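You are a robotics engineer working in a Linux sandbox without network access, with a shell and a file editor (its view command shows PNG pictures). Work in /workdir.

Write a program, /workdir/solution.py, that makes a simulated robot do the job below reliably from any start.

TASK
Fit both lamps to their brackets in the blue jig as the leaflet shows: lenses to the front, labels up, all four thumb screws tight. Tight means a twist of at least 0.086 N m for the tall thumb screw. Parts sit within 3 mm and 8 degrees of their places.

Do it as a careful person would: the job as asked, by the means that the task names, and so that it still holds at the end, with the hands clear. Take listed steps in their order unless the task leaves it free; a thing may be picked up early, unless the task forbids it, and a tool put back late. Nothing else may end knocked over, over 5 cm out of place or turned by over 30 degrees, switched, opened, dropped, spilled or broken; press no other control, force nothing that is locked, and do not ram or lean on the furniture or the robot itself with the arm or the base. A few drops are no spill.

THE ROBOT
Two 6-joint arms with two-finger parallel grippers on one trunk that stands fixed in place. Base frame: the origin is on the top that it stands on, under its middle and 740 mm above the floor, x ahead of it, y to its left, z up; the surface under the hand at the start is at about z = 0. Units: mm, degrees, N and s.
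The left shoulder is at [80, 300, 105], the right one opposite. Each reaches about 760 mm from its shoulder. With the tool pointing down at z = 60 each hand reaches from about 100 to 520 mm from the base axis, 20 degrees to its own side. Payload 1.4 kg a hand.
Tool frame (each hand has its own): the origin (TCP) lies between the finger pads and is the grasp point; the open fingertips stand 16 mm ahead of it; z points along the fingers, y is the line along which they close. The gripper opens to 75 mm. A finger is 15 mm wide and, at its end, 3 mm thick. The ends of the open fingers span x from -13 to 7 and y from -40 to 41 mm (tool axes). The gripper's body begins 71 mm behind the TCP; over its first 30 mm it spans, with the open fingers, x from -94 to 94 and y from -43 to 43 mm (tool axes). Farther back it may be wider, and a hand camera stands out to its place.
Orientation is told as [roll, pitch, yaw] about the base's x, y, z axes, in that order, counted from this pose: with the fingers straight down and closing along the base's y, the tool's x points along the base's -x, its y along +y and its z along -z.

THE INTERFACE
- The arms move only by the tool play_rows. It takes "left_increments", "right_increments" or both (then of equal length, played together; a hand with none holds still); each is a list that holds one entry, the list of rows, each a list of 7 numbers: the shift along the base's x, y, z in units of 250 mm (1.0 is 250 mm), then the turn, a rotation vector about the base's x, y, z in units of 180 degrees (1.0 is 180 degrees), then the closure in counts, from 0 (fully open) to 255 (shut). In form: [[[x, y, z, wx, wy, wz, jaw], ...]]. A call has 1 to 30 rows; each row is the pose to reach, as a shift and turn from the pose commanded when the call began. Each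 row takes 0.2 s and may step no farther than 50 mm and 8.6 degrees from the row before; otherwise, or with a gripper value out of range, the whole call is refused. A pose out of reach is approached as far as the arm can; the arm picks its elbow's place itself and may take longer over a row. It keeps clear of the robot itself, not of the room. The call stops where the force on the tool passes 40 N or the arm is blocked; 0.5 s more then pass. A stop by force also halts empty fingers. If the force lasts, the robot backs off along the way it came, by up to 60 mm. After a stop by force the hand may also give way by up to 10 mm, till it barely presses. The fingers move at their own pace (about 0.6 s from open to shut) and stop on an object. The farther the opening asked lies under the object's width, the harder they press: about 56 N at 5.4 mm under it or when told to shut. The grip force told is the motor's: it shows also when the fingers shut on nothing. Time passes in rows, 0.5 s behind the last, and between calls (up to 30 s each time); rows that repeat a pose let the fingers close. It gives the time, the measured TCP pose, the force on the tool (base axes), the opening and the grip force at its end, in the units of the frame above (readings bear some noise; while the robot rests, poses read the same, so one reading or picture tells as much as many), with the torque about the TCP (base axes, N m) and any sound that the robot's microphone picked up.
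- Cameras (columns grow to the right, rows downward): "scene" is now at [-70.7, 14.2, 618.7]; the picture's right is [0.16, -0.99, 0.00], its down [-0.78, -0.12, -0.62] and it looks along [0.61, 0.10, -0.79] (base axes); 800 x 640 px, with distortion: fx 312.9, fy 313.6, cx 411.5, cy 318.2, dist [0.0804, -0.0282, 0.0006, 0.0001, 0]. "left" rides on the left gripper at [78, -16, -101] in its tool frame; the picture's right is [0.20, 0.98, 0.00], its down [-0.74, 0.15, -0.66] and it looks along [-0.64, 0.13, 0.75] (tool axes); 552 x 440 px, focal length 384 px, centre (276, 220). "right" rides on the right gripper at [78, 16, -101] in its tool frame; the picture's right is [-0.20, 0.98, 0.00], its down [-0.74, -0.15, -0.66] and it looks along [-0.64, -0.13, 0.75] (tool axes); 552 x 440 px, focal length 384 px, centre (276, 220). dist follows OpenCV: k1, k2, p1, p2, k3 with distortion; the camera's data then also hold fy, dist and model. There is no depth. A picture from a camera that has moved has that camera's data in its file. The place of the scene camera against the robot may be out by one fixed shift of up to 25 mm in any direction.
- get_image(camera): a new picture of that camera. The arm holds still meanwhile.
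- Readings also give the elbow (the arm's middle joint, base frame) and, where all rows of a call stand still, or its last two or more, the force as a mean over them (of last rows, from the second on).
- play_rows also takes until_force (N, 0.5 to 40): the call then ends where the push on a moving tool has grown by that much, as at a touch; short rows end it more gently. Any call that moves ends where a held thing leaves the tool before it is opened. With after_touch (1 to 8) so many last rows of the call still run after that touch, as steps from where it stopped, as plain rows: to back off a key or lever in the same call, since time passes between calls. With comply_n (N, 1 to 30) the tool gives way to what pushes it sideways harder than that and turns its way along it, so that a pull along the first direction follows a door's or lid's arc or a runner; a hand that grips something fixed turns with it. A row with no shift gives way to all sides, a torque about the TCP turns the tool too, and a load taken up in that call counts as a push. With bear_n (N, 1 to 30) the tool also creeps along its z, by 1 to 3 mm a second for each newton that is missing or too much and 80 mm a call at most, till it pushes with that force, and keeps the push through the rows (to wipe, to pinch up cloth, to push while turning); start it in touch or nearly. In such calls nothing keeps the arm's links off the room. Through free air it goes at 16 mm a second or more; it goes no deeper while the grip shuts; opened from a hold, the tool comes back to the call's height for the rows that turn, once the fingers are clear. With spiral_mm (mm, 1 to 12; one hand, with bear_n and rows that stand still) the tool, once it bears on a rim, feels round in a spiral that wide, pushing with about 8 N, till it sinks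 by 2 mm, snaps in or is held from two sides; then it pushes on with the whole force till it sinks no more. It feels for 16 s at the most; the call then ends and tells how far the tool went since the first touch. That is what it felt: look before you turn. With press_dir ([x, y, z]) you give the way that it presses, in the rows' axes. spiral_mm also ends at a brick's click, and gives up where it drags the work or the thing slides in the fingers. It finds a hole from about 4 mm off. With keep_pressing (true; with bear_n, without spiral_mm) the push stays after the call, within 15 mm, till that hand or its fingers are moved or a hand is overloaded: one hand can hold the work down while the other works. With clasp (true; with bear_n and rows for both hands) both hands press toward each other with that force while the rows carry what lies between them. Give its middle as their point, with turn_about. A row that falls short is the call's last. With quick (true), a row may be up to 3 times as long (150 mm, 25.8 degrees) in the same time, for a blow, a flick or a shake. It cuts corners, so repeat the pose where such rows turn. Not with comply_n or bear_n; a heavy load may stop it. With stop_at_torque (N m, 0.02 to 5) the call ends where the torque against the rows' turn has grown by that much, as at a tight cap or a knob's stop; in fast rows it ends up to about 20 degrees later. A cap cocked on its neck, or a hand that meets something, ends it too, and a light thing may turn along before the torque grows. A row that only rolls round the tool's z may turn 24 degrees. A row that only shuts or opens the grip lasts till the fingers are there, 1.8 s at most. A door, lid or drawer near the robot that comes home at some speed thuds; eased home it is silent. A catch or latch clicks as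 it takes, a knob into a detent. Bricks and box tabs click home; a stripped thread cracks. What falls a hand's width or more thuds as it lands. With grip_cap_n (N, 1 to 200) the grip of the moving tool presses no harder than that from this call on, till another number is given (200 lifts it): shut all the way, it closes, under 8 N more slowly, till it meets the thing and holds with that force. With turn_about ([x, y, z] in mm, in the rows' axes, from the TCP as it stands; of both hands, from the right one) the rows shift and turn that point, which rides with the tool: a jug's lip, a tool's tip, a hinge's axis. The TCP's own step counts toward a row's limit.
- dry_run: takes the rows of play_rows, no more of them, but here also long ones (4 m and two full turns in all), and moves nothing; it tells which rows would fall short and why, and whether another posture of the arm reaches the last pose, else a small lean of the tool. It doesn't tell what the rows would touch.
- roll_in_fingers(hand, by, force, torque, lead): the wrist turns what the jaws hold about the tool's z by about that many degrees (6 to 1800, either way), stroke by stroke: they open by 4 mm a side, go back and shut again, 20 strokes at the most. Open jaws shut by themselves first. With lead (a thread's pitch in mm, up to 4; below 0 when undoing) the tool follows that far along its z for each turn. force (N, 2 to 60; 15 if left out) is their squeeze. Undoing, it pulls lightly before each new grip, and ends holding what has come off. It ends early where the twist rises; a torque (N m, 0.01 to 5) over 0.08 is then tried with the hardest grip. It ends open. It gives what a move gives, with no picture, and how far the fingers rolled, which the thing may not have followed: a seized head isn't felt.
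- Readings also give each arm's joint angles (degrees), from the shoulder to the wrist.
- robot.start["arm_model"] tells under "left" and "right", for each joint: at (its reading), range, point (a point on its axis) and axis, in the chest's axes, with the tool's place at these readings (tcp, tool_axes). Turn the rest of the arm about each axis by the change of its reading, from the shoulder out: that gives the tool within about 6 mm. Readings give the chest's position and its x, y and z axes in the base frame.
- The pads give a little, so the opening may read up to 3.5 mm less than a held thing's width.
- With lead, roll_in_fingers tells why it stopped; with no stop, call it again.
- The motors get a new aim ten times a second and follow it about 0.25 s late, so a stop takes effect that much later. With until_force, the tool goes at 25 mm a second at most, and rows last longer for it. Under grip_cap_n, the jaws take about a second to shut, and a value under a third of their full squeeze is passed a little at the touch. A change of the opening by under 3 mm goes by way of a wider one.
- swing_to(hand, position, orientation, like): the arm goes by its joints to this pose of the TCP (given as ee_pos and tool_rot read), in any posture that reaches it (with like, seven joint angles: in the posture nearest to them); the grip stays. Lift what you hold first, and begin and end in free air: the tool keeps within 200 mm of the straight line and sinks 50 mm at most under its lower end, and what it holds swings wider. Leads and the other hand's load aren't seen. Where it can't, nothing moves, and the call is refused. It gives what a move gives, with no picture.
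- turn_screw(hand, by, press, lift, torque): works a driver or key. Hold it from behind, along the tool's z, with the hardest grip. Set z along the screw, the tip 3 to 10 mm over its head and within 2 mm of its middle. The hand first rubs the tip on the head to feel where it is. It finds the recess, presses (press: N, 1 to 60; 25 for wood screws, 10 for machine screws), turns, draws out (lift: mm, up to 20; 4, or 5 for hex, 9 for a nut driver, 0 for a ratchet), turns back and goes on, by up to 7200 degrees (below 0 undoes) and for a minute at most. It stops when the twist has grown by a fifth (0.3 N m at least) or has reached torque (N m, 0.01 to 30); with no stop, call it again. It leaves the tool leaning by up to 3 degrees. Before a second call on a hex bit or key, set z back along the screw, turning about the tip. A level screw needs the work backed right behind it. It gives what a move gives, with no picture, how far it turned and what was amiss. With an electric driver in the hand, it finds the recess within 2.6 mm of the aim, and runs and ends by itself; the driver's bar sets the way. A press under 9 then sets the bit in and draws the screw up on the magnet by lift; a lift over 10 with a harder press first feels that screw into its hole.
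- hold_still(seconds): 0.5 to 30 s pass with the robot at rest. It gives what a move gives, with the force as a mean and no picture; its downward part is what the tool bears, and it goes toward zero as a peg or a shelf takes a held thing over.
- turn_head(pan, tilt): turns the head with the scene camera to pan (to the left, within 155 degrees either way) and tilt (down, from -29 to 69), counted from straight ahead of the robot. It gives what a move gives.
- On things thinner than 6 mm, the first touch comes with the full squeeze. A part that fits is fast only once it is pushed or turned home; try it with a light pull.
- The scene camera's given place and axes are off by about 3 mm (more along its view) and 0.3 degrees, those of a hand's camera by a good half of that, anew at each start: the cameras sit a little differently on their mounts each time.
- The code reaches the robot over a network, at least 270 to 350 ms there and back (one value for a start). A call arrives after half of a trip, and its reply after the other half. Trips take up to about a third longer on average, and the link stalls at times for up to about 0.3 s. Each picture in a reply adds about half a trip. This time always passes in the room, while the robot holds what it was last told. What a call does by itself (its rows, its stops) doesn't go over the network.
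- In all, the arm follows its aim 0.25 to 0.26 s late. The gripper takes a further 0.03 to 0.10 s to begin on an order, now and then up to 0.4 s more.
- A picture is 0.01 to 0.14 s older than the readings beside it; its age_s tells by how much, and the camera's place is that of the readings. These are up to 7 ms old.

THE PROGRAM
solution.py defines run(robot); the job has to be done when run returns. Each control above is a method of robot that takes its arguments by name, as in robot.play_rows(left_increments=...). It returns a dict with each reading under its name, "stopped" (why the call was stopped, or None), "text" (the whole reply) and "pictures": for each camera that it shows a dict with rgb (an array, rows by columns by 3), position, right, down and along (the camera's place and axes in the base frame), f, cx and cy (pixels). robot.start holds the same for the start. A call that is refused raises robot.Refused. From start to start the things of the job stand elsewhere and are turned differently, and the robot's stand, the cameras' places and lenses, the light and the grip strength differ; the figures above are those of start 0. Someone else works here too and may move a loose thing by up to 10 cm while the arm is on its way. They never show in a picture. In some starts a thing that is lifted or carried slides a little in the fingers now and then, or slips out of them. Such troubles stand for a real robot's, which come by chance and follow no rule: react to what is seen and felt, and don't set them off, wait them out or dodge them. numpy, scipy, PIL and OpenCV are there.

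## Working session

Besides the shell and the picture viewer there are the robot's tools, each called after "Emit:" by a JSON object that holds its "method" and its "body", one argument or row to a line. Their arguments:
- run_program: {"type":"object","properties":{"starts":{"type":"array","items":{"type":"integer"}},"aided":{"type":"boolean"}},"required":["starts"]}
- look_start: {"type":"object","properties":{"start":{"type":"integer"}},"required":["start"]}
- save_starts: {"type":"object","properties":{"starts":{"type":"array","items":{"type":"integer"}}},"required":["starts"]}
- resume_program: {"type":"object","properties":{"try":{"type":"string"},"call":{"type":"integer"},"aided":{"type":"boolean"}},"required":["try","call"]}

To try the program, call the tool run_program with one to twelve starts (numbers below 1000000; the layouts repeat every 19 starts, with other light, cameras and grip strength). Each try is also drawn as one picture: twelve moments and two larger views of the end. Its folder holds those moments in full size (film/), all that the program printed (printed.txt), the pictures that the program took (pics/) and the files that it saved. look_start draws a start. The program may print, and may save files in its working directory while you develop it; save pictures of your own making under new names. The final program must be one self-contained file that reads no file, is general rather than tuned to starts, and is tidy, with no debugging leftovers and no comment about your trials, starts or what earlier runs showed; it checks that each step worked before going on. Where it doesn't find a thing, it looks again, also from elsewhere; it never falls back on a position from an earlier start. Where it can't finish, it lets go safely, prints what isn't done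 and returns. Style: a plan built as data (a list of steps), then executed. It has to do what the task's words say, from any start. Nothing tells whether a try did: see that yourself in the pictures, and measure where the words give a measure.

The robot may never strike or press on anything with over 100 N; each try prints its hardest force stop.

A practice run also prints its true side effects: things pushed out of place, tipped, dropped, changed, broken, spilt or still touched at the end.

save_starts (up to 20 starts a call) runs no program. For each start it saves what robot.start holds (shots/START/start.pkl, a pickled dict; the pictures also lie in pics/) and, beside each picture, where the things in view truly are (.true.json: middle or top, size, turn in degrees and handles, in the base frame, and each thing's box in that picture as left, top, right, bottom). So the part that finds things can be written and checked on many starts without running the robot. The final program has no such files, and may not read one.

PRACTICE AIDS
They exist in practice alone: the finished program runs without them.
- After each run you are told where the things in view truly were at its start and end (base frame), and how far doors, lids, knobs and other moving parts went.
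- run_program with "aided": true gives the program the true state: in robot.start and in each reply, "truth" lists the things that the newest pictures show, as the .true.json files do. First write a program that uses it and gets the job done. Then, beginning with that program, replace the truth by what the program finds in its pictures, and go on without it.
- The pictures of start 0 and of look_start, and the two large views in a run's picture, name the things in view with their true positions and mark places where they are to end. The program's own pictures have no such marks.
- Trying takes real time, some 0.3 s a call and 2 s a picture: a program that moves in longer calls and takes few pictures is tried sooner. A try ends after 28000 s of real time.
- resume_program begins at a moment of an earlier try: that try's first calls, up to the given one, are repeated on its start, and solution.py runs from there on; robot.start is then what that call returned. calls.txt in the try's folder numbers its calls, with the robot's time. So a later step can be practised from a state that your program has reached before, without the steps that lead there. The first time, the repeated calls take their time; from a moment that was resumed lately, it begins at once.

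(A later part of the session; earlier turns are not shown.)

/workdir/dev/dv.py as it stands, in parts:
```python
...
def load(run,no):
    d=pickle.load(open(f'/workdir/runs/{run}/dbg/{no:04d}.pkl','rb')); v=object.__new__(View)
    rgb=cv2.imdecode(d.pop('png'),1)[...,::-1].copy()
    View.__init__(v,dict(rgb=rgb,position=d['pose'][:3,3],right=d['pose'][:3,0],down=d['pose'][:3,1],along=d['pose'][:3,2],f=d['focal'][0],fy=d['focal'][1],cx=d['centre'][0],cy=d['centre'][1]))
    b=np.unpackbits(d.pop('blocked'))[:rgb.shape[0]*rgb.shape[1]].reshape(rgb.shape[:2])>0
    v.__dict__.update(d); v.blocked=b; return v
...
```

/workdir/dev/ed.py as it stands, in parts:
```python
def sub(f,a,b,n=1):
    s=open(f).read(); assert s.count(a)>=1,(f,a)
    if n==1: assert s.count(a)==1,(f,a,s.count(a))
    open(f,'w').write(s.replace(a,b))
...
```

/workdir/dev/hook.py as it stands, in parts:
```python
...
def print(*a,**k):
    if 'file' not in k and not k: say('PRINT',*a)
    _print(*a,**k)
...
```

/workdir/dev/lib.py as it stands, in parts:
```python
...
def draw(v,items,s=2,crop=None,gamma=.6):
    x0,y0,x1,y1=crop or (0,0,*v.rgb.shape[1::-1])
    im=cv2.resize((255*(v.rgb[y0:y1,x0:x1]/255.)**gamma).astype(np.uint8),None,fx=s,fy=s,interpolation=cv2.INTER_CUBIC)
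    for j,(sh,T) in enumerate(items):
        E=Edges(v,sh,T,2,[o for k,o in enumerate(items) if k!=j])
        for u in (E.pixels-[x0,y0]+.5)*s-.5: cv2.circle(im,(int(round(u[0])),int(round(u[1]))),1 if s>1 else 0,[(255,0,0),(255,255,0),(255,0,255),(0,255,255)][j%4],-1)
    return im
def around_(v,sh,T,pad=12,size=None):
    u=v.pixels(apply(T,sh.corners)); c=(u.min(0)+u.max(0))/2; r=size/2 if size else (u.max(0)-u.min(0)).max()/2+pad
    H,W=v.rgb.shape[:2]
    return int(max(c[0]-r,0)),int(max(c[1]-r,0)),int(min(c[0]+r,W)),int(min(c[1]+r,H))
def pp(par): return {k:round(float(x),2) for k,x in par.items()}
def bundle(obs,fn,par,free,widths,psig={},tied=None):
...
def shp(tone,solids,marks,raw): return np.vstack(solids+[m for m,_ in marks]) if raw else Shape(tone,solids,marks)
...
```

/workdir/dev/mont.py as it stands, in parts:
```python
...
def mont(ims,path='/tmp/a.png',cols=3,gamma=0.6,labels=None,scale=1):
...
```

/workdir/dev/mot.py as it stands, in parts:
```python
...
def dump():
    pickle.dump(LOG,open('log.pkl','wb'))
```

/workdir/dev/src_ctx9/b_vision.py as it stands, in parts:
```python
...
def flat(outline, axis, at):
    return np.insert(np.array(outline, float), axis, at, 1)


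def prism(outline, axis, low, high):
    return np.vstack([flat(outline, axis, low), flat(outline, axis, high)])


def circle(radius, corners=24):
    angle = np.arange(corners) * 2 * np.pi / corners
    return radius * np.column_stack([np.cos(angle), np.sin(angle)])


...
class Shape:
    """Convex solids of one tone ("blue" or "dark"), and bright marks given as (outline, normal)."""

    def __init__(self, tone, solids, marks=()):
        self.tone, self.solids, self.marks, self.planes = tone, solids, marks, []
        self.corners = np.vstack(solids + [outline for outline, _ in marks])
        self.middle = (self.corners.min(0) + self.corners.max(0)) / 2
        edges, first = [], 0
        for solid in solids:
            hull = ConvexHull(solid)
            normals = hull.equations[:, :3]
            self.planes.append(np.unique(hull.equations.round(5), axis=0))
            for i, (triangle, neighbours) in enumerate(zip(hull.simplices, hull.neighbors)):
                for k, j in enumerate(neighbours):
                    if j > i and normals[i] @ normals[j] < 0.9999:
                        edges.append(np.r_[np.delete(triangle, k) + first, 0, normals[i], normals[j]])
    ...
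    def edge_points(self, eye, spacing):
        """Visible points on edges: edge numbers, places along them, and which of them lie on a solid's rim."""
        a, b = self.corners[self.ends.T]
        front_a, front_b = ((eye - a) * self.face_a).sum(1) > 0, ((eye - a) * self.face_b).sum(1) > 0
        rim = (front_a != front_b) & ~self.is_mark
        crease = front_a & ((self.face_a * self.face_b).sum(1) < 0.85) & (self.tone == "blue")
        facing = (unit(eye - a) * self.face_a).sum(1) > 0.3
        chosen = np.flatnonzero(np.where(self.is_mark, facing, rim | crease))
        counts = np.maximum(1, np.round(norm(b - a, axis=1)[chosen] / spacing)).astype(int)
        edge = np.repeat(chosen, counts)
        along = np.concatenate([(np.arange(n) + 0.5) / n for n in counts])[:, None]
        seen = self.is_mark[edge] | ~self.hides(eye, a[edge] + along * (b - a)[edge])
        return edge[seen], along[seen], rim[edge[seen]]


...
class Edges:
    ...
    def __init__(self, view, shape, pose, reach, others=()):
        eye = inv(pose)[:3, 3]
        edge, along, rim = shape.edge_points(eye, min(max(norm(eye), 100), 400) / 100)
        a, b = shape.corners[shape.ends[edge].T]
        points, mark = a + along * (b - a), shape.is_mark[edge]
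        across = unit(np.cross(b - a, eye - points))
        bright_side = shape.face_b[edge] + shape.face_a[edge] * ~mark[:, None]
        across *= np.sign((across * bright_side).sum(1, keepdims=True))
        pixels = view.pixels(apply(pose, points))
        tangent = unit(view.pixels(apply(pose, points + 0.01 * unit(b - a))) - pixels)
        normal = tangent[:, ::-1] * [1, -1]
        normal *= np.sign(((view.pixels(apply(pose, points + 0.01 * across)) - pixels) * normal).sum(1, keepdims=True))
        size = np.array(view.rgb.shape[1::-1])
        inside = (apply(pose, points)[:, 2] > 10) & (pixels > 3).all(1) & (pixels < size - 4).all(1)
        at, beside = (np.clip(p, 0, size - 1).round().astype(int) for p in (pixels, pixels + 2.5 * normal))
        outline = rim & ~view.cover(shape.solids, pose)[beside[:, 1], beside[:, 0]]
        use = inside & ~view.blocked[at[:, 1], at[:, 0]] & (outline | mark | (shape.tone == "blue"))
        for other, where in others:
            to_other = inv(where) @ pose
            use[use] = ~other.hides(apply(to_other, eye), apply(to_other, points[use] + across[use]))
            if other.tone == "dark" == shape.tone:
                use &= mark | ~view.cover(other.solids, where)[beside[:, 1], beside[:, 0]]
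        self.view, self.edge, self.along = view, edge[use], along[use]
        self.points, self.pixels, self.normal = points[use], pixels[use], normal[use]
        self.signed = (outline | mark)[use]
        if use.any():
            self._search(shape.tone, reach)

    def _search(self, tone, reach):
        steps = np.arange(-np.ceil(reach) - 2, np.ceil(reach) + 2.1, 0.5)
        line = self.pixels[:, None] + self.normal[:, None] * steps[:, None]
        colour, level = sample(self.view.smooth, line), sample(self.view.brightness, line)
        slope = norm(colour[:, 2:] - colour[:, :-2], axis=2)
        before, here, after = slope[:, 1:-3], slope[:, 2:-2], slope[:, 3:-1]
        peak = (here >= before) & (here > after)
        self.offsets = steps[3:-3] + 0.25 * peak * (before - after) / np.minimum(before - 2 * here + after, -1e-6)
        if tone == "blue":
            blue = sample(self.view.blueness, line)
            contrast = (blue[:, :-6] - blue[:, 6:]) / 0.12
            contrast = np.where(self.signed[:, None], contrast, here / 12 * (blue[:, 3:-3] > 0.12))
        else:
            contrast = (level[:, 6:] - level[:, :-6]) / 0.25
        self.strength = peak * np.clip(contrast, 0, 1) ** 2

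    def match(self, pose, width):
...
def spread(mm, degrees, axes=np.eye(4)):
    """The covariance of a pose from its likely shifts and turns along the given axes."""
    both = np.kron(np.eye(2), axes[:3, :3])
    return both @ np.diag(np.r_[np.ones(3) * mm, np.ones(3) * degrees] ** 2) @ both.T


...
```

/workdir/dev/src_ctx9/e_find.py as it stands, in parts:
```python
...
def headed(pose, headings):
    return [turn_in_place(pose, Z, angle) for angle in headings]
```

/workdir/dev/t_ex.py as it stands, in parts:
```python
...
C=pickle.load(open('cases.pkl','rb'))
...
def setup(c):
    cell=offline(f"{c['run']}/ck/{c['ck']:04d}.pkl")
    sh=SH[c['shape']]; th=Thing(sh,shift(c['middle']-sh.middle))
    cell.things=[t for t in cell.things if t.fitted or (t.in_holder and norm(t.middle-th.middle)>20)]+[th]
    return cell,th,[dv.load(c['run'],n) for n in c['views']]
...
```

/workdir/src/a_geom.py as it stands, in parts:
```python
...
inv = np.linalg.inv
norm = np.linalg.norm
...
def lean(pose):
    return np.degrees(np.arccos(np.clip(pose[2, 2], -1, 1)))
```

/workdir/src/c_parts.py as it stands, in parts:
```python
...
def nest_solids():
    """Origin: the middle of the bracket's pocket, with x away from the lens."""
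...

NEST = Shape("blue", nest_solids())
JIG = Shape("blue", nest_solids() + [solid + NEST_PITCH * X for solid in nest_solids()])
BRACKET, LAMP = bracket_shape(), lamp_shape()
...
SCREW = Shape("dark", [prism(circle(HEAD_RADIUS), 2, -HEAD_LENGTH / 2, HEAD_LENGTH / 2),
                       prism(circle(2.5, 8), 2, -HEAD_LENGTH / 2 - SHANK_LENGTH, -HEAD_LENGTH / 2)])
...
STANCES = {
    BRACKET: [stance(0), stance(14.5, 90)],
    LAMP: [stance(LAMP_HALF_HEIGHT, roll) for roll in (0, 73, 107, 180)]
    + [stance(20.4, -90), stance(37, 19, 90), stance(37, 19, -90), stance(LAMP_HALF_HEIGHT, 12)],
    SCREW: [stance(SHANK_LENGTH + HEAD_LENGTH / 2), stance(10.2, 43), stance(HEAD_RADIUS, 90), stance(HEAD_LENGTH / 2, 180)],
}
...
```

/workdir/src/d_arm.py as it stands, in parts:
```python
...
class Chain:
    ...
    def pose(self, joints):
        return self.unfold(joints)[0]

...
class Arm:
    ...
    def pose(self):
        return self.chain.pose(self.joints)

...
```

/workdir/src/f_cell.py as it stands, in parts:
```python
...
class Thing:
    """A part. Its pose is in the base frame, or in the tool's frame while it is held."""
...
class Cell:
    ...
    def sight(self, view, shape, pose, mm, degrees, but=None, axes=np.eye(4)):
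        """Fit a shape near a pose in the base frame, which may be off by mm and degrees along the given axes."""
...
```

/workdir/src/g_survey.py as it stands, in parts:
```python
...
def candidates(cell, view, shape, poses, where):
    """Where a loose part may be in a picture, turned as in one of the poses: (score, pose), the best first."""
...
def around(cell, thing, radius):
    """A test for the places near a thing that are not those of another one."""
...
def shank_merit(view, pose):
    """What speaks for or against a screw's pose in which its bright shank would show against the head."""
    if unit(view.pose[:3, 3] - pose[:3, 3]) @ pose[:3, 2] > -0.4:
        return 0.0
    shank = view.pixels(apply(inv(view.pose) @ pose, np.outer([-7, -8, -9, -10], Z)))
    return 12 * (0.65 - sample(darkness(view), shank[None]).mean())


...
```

View /tmp/a.png

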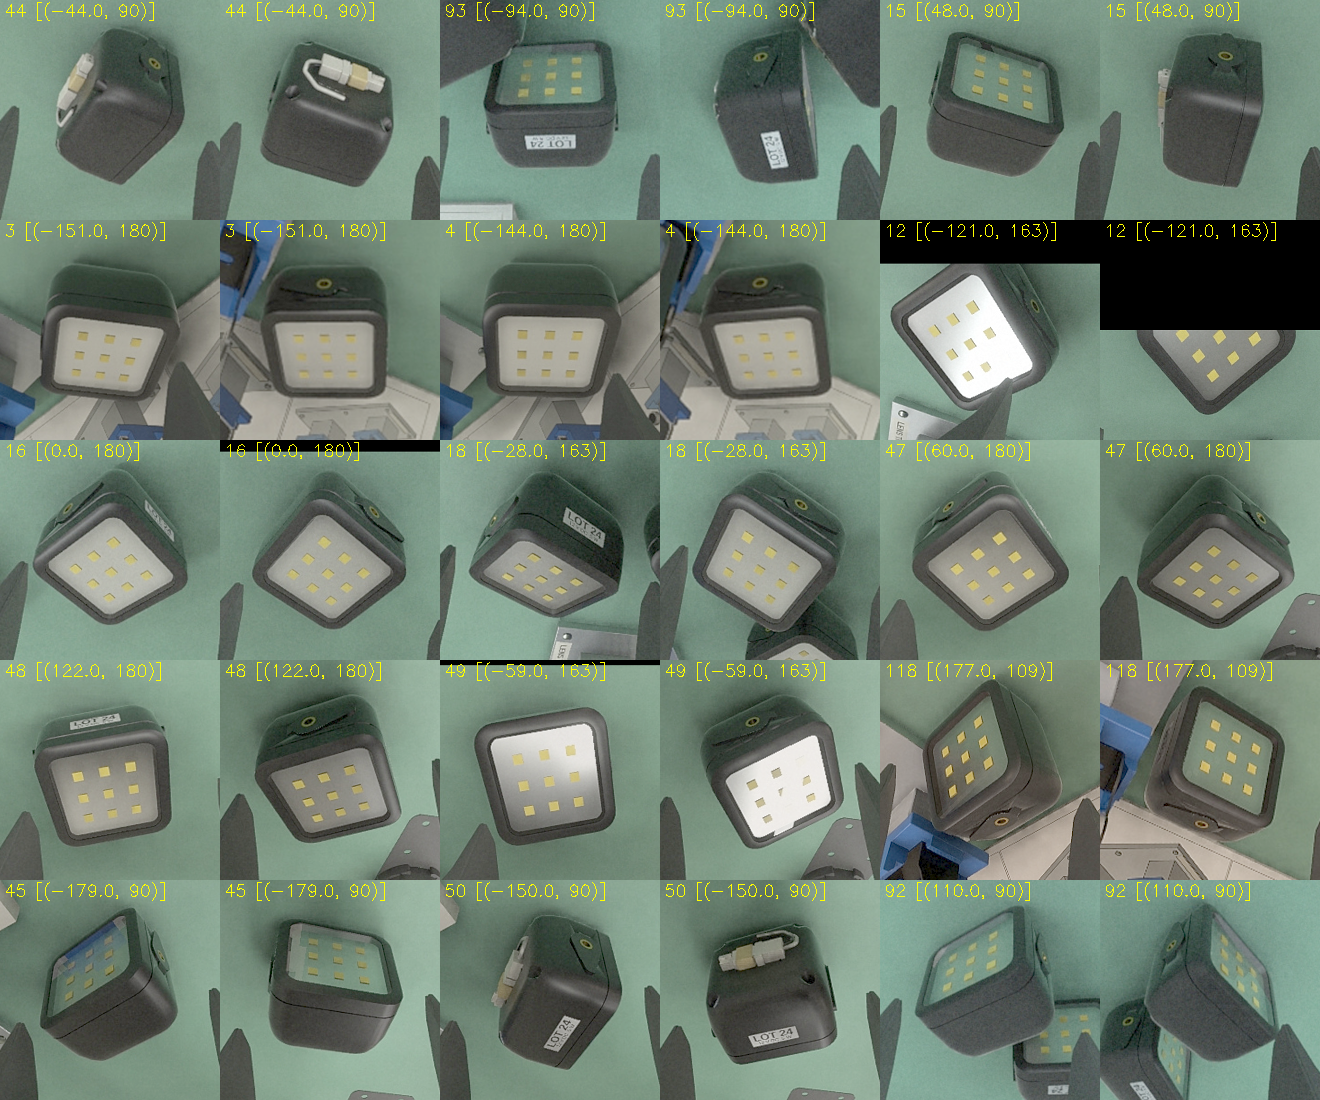

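```bash
cd /workdir/dev; cat > t_hyp.py <<'E'
from t_ex import *
def hyps(cell,views,thing):
    where, seen = around(cell, thing, 110), []
    for (shape, stances), (number, view) in product(STANCES.items(), enumerate(views)):
        if shape is not SCREW: continue
        for resting in stances:
            upright_screw = shape is SCREW and abs(resting[2, 2]) > 0.99
            poses = headed(resting, [0] if upright_screw else range(0, 360, 20))
            seen += [(score, number, Thing(shape, pose)) for score, pose in candidates(cell, view, shape, poses, where)]
    if not seen: return []
    place = max(seen, key=lambda entry: entry[0] - 0.002 * norm(entry[2].middle - thing.middle))[2].middle
    guesses = {}
    for score, number, guess in sorted(seen, key=lambda entry: entry[0]):
        if norm((guess.middle - place)[:2]) < (20 if guess.shape is SCREW else 45):
            guesses.setdefault((guess.shape, guess.pose[:3, :3].round(3).tobytes()), {})[number] = score, guess
    out=[]
    for pair in guesses.values():
        rec=[]
        for k,view in enumerate(views):
            sc,g=pair.get(k,(0,pair[min(pair)][1]))
            fit=cell.sight(view,SCREW,g.pose,[2.5,2.5,2.5],[.3,.3,3],but=thing)
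            rec.append((sc,fit.merit,fit.share,fit.support,shank_merit(view,fit.place),fit.place))
        out.append((g.pose,rec))
    return out
R={}
for i,c in [(i,c) for i,c in enumerate(C) if c['truth'] and c['truth'][0][0]=='screw'][int(sys.argv[1])::2]:
    cell,th,views=setup(c); t0=time.time(); R[i]=hyps(cell,views,th)
pickle.dump(R,open(f'/tmp/hyp{sys.argv[1]}.pkl','wb'))
E
time (OMP_NUM_THREADS=1 python t_hyp.py 0 & OMP_NUM_THREADS=1 python t_hyp.py 1; wait)
cat > s_hyp.py <<'E'
from t_ex import *
R={**pickle.load(open('/tmp/hyp0.pkl','rb')),**pickle.load(open('/tmp/hyp1.pkl','rb'))}
hd=lambda P:np.degrees(np.arctan2(P[1,2],P[0,2]))
for i in sorted(R):
    t=C[i]['truth'][0][3]; s=f'{i} t{t}'
    for st in (0,43,90,180):
        H=[h for h in R[i] if abs(lean(h[0])-st)<5]
        if not H: continue
        P,rec=max(H,key=lambda h:sum(r[1]+30*r[0] for r in h[1]))
        s+=f" |{'*' if abs(st-t)<8 else ' '}{st} h{hd(P):.0f} "+' '.join(f'{r[0]:.2f}/{r[1]:.0f}/{r[4]:.0f}' for r in rec)+f' d{norm((rec[0][5]-rec[1][5])[:3,3]):.0f}'
    print(s)
E
python s_hyp.py
```

```text
6 t180 | 0 h0 0.77/-5/0 0.76/-6/0 d15 | 43 h-140 0.71/-6/0 0.72/-10/0 d16 | 90 h0 0.73/-7/-4 0.74/-7/-4 d17 |*180 h0 0.75/-0/8 0.77/-1/8 d3
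7 t180 | 0 h0 0.00/-10/0 0.77/-8/0 d6 | 43 h160 0.68/-5/0 0.70/-5/0 d15 | 90 h20 0.71/-5/-4 0.75/-8/-4 d17 |*180 h0 0.72/-2/8 0.75/-2/8 d3
8 t90 | 0 h0 0.67/-1/0 0.69/-8/0 d3 | 43 h-120 0.76/5/0 0.75/2/0 d3 |*90 h-120 0.78/10/0 0.76/3/0 d3 | 180 h0 0.67/-4/-4 0.69/-1/-4 d8
9 t43 | 0 h0 0.77/-6/0 0.67/-12/0 d18 |*43 h120 0.81/11/0 0.74/2/0 d4 | 90 h0 0.81/8/-4 0.72/-9/-4 d10 | 180 h0 0.80/-6/-4 0.70/-8/-4 d3
10 t90 | 0 h0 0.73/-4/0 0.64/-8/0 d3 | 43 h80 0.80/5/0 0.67/-3/0 d4 |*90 h60 0.78/7/0 0.71/3/0 d2 | 180 h0 0.71/-4/-4 0.64/-6/-4 d7
11 t43 | 0 h0 0.78/-5/0 0.73/-15/0 d7 |*43 h120 0.79/17/0 0.78/8/0 d2 | 90 h-20 0.81/11/-4 0.76/-8/-4 d7 | 180 h0 0.76/-4/-4 0.77/-7/-3 d5
29 t0 |*0 h0 0.79/1/0 0.80/-2/0 d2 | 43 h-160 0.78/-2/0 0.79/-5/0 d2 | 90 h-160 0.80/-4/0 0.80/-4/0 d4 | 180 h0 0.76/-1/-2 0.78/1/-1 d6
34 t180 | 0 h0 0.77/-2/0 0.78/-2/0 d14 | 43 h160 0.72/-3/0 0.75/-8/0 d12 | 90 h180 0.73/-8/0 0.74/-4/0 d13 |*180 h0 0.75/0/8 0.77/-4/8 d4
35 t180 | 0 h0 0.78/-4/0 0.00/-19/0 d4 | 43 h-160 0.75/-7/0 0.75/-7/0 d14 | 90 h-160 0.74/-3/0 0.74/-6/0 d17 |*180 h0 0.76/-0/8 0.77/-3/8 d4
36 t90 | 0 h0 0.72/-2/0 0.74/-2/0 d3 | 43 h-120 0.79/4/0 0.73/1/0 d4 |*90 h-120 0.81/5/0 0.72/3/0 d4 | 180 h0 0.74/-4/-4 0.70/-3/-4 d11
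37 t43 | 0 h0 0.76/-4/0 0.71/-9/0 d14 |*43 h120 0.80/16/0 0.79/3/0 d5 | 90 h100 0.80/9/0 0.73/-7/0 d13 | 180 h0 0.77/-3/-4 0.76/-5/-4 d5
38 t90 | 0 h0 0.70/-6/0 0.68/-11/0 d10 | 43 h-160 0.74/-5/0 0.74/-1/0 d10 |*90 h-80 0.75/2/-4 0.75/5/0 d4 | 180 h0 0.74/-4/-1 0.72/-1/-4 d7
39 t43 | 0 h0 0.80/-1/0 0.65/-6/0 d8 |*43 h60 0.67/1/0 0.65/1/0 d5 | 90 h60 0.78/-3/-4 0.68/-7/-4 d10 | 180 h0 0.74/-2/-4 0.67/-5/-4 d8
40 t0 |*0 h0 0.79/5/0 0.75/-3/0 d3 | 43 h-140 0.78/1/0 0.78/-0/0 d5 | 90 h20 0.77/1/-4 0.76/-1/-4 d5 | 180 h0 0.75/-2/-3 0.74/-2/-4 d15
62 t43 | 0 h0 0.77/-7/0 0.70/-5/0 d10 |*43 h180 0.83/12/0 0.74/1/0 d5 | 90 h-160 0.82/5/0 0.74/-3/0 d6 | 180 h0 0.78/-7/-4 0.73/-2/-4 d4
63 t180 | 0 h0 0.75/-4/0 0.80/-4/0 d17 | 43 h-140 0.69/-4/0 0.74/-6/0 d12 | 90 h-80 0.70/-2/-4 0.71/-6/0 d16 |*180 h0 0.74/1/8 0.78/-3/8 d3
64 t90 | 0 h0 0.72/-2/0 0.61/-4/0 d5 | 43 h-160 0.66/4/0 0.70/-5/0 d4 |*90 h60 0.70/2/0 0.70/4/0 d2 | 180 h0 0.70/-1/-4 0.65/-4/-3 d10
65 t43 | 0 h0 0.78/-5/0 0.71/-13/0 d8 |*43 h120 0.79/17/0 0.77/9/0 d3 | 90 h-20 0.80/10/-4 0.73/-8/-4 d7 | 180 h0 0.78/-3/-4 0.74/-6/-2 d5
66 t0 |*0 h0 0.72/-4/0 0.74/-5/0 d2 | 43 h-120 0.74/-7/0 0.76/-2/0 d3 | 90 h-140 0.74/-0/0 0.73/-2/0 d1 | 180 h0 0.70/1/-1 0.71/1/-2 d3
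71 t180 | 0 h0 0.78/-1/0 0.80/-5/0 d14 | 43 h160 0.80/3/0 0.76/-10/0 d12 | 90 h180 0.77/-3/0 0.73/-6/0 d14 |*180 h0 0.79/1/8 0.78/-4/8 d2
72 t180 | 0 h0 0.77/-3/0 0.81/-4/0 d16 | 43 h120 0.71/-6/0 0.76/-8/0 d15 | 90 h-20 0.73/-2/-4 0.78/-9/-4 d15 |*180 h0 0.76/-2/8 0.78/-3/6 d2
73 t90 | 0 h0 0.68/-6/0 0.74/-8/0 d10 | 43 h180 0.74/2/0 0.76/-7/0 d5 |*90 h-80 0.73/1/-2 0.82/4/0 d8 | 180 h0 0.72/-2/0 0.77/-5/-4 d9
74 t43 | 0 h0 0.60/-13/0 0.80/6/0 d1 |*43 h-80 0.59/-2/0 0.77/16/0 d8 | 90 h120 0.63/-6/0 0.68/-2/-4 d5 | 180 h0 0.62/-7/-4 0.73/1/-4 d14
75 t90 | 0 h0 0.72/-6/0 0.67/-10/0 d15 | 43 h180 0.77/1/0 0.72/-5/0 d11 |*90 h80 0.77/1/0 0.73/-2/3 d8 | 180 h0 0.77/-1/0 0.69/-3/-4 d4
76 t43 | 0 h0 0.66/-1/0 0.73/-4/0 d3 |*43 h80 0.69/3/0 0.70/3/0 d6 | 90 h-40 0.72/-0/-4 0.63/-4/0 d6 | 180 h0 0.62/-6/-4 0.71/-5/-4 d14
77 t0 |*0 h0 0.78/-2/0 0.80/1/0 d3 | 43 h-140 0.76/-2/0 0.82/-3/0 d3 | 90 h-160 0.78/-4/0 0.80/-2/0 d1 | 180 h0 0.76/-2/-1 0.78/1/-1 d10
82 t0 |*0 h0 0.75/-1/0 0.80/-2/0 d2 | 43 h180 0.79/1/0 0.76/-3/0 d2 | 90 h-60 0.72/-3/-4 0.79/-2/0 d4 | 180 h0 0.70/1/-2 0.78/2/-2 d8
88 t0 |*0 h0 0.83/6/0 0.78/6/0 d3 | 43 h140 0.80/1/0 0.77/6/0 d5 | 90 h160 0.57/-5/0 0.75/3/0 d6 | 180 h0 0.77/-1/-4 0.71/-1/-4 d9
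101 t43 | 0 h0 0.78/-1/0 0.76/-10/0 d3 |*43 h100 0.84/17/0 0.78/7/0 d2 | 90 h80 0.83/10/0 0.78/-9/0 d3 | 180 h0 0.77/-5/-4 0.78/-10/-4 d9
103 t180 | 0 h0 0.75/-0/0 0.80/-1/0 d13 | 43 h-120 0.71/-11/0 0.76/-0/0 d9 | 90 h-140 0.71/-4/0 0.76/-5/0 d10 |*180 h0 0.74/-1/8 0.78/-1/7 d1
104 t90 | 0 h0 0.69/-8/0 0.63/-11/0 d5 | 43 h-140 0.76/14/0 0.68/-3/0 d2 |*90 h20 0.76/10/8 0.74/7/0 d2 | 180 h0 0.71/-3/-4 0.65/-3/-4 d11
109 t43 | 0 h0 0.75/4/0 0.64/-2/0 d1 |*43 h140 0.72/5/0 0.73/11/0 d2 | 90 h100 0.70/3/0 0.71/7/0 d4 | 180 h0 0.69/2/-4 0.62/-4/-4 d11
110 t90 | 0 h0 0.80/-1/0 0.57/-12/0 d3 | 43 h60 0.80/5/0 0.65/-7/0 d3 |*90 h60 0.81/3/0 0.68/5/0 d4 | 180 h0 0.76/-3/-4 0.58/-6/-4 d9
111 t43 | 0 h0 0.78/-10/0 0.76/-6/0 d5 |*43 h-160 0.83/1/0 0.83/18/0 d2 | 90 h180 0.83/-5/0 0.81/4/0 d4 | 180 h0 0.81/-5/-4 0.77/-6/-4 d8
112 t0 |*0 h0 0.78/0/0 0.79/-1/0 d4 | 43 h-120 0.77/-1/0 0.81/-3/0 d4 | 90 h120 0.76/-2/0 0.79/-2/-4 d4 | 180 h0 0.74/0/-2 0.76/3/-1 d10
122 t43 | 0 h0 0.68/-15/0 0.78/-3/0 d12 |*43 h80 0.76/-3/0 0.68/-1/0 d4 | 90 h-60 0.70/-4/-4 0.75/-1/0 d7 | 180 h0 0.70/-7/-4 0.76/-4/-2 d6
123 t90 | 0 h0 0.70/-7/0 0.71/-9/0 d8 | 43 h180 0.74/-0/0 0.75/-1/0 d2 |*90 h-160 0.73/4/0 0.74/4/0 d6 | 180 h0 0.69/-4/-4 0.73/-1/-4 d4
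124 t43 | 0 h0 0.78/-12/0 0.76/-10/0 d10 |*43 h-60 0.70/-3/0 0.82/0/0 d2 | 90 h-160 0.74/-7/0 0.77/-1/0 d8 | 180 h0 0.77/-5/-4 0.79/-5/-4 d3
real	0m59.202s
user	1m54.086s
sys	0m0.184s
```

```bash
cd /workdir; cp -r src dev/src_035; cat dev/ed.py; python - <<'E'
from dev.ed import *
sub('b_vision.py','''    """Convex solids of one tone ("blue" or "dark"), and bright marks given as (outline, normal)."""

    def __init__(self, tone, solids, marks=()):
        self.tone, self.solids, self.marks, self.planes = tone, solids, marks, []''','''    """Convex solids of one tone ("blue" or "dark"), and bright marks given as (outline, normal).

    Of a creased shape not only the outline shows, but also the edges between its faces.
    """

    def __init__(self, tone, solids, marks=(), creased=False):
        self.tone, self.solids, self.marks, self.creased, self.planes = tone, solids, marks, creased, []''')
sub('b_vision.py','''< 0.85) & (self.tone == "blue")''','''< 0.85) & self.creased''')
sub('b_vision.py','''(outline | mark | (shape.tone == "blue"))''','''(outline | mark | shape.creased)''')
sub('b_vision.py','''            contrast = (level[:, 6:] - level[:, :-6]) / 0.25
''','''            contrast = (level[:, 6:] - level[:, :-6]) / 0.25
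            contrast = np.where(self.signed[:, None], contrast, here / 8)
''')
sub('c_parts.py','''NEST = Shape("blue", nest_solids())''','''NEST = Shape("blue", nest_solids(), creased=True)''')
sub('c_parts.py','''NEST_PITCH * X for solid in nest_solids()])''','''NEST_PITCH * X for solid in nest_solids()], creased=True)''')
E
cd dev; cat > t_ba.py <<'E'
from t_ex import *
R={**pickle.load(open('/tmp/hyp0.pkl','rb')),**pickle.load(open('/tmp/hyp1.pkl','rb'))}
def model(p,raw=False):
    r,h,bt,bb,sr,sl=(p[k] for k in 'r h bt bb sr sl'.split())
    head=np.vstack([flat(circle(r-bb),2,-4.5),flat(circle(r),2,-4.5+bb),flat(circle(r),2,h-4.5-bt),flat(circle(r-bt),2,h-4.5)])
    return shp('dark',[head,prism(circle(sr,8),2,-4.5-sl,-4.5)],[],raw)
obs=[]
for i in sorted(R):
    t=C[i]['truth'][0][3]
    H=[h for h in R[i] if abs(lean(h[0])-t)<8]
    P,rec=max(H,key=lambda h:sum(r[1]+30*r[0] for r in h[1]))
    for n,r in zip(C[i]['views'],rec):
        if r[2]>0.7:
            v=dv.load(C[i]['run'],n); T=inv(v.pose)@r[5]
            obs.append(dict(view=v,pose=T,guess=T,doubt=spread([3,3,1.5],[1,1,6],inv(v.pose)),i=i,t=t))
print(len(obs))
p=bundle(obs,model,dict(r=10.1,h=9,bt=.5,bb=.5,sr=2.5,sl=8),['r','h','bt','bb','sr','sl'],[1.5,1.2,1,.8,.8,.8])
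print(pp(p))
sh=model(p); ims=[draw(o['view'],[(sh,o['pose'])],3,around_(o['view'],sh,o['pose'],size=70),gamma=.5) for o in obs[::2]]
mont(ims,cols=7,gamma=1,labels=[f"{o['i']} t{o['t']}" for o in obs[::2]])
E
OMP_NUM_THREADS=1 python t_ba.py
```

```text
def sub(f,a,b,n=1):
    s=open(f).read(); assert s.count(a)>=1,(f,a)
    if n==1: assert s.count(a)==1,(f,a,s.count(a))
    open(f,'w').write(s.replace(a,b))
def between(f,a,b,new):
    s=open(f).read(); i=s.index(a); j=s.index(b,i) if b else len(s); open(f,'w').write(s[:i]+new+s[j:])
69
sd {'r': 0.02, 'h': 0.12, 'bt': 0.09, 'bb': 0.1, 'sr': 0.04, 'sl': 0.11}
{'r': 10.38, 'h': 9.17, 'bt': 1.36, 'bb': 0.81, 'sr': 2.06, 'sl': 7.23}Traceback (most recent call last):
  File "<stdin>", line 2, in <module>
  File "/workdir/dev/ed.py", line 2, in sub
    s=open(f).read(); assert s.count(a)>=1,(f,a)
      ~~~~^^^
FileNotFoundError: [Errno 2] No such file or directory: 'b_vision.py'
```

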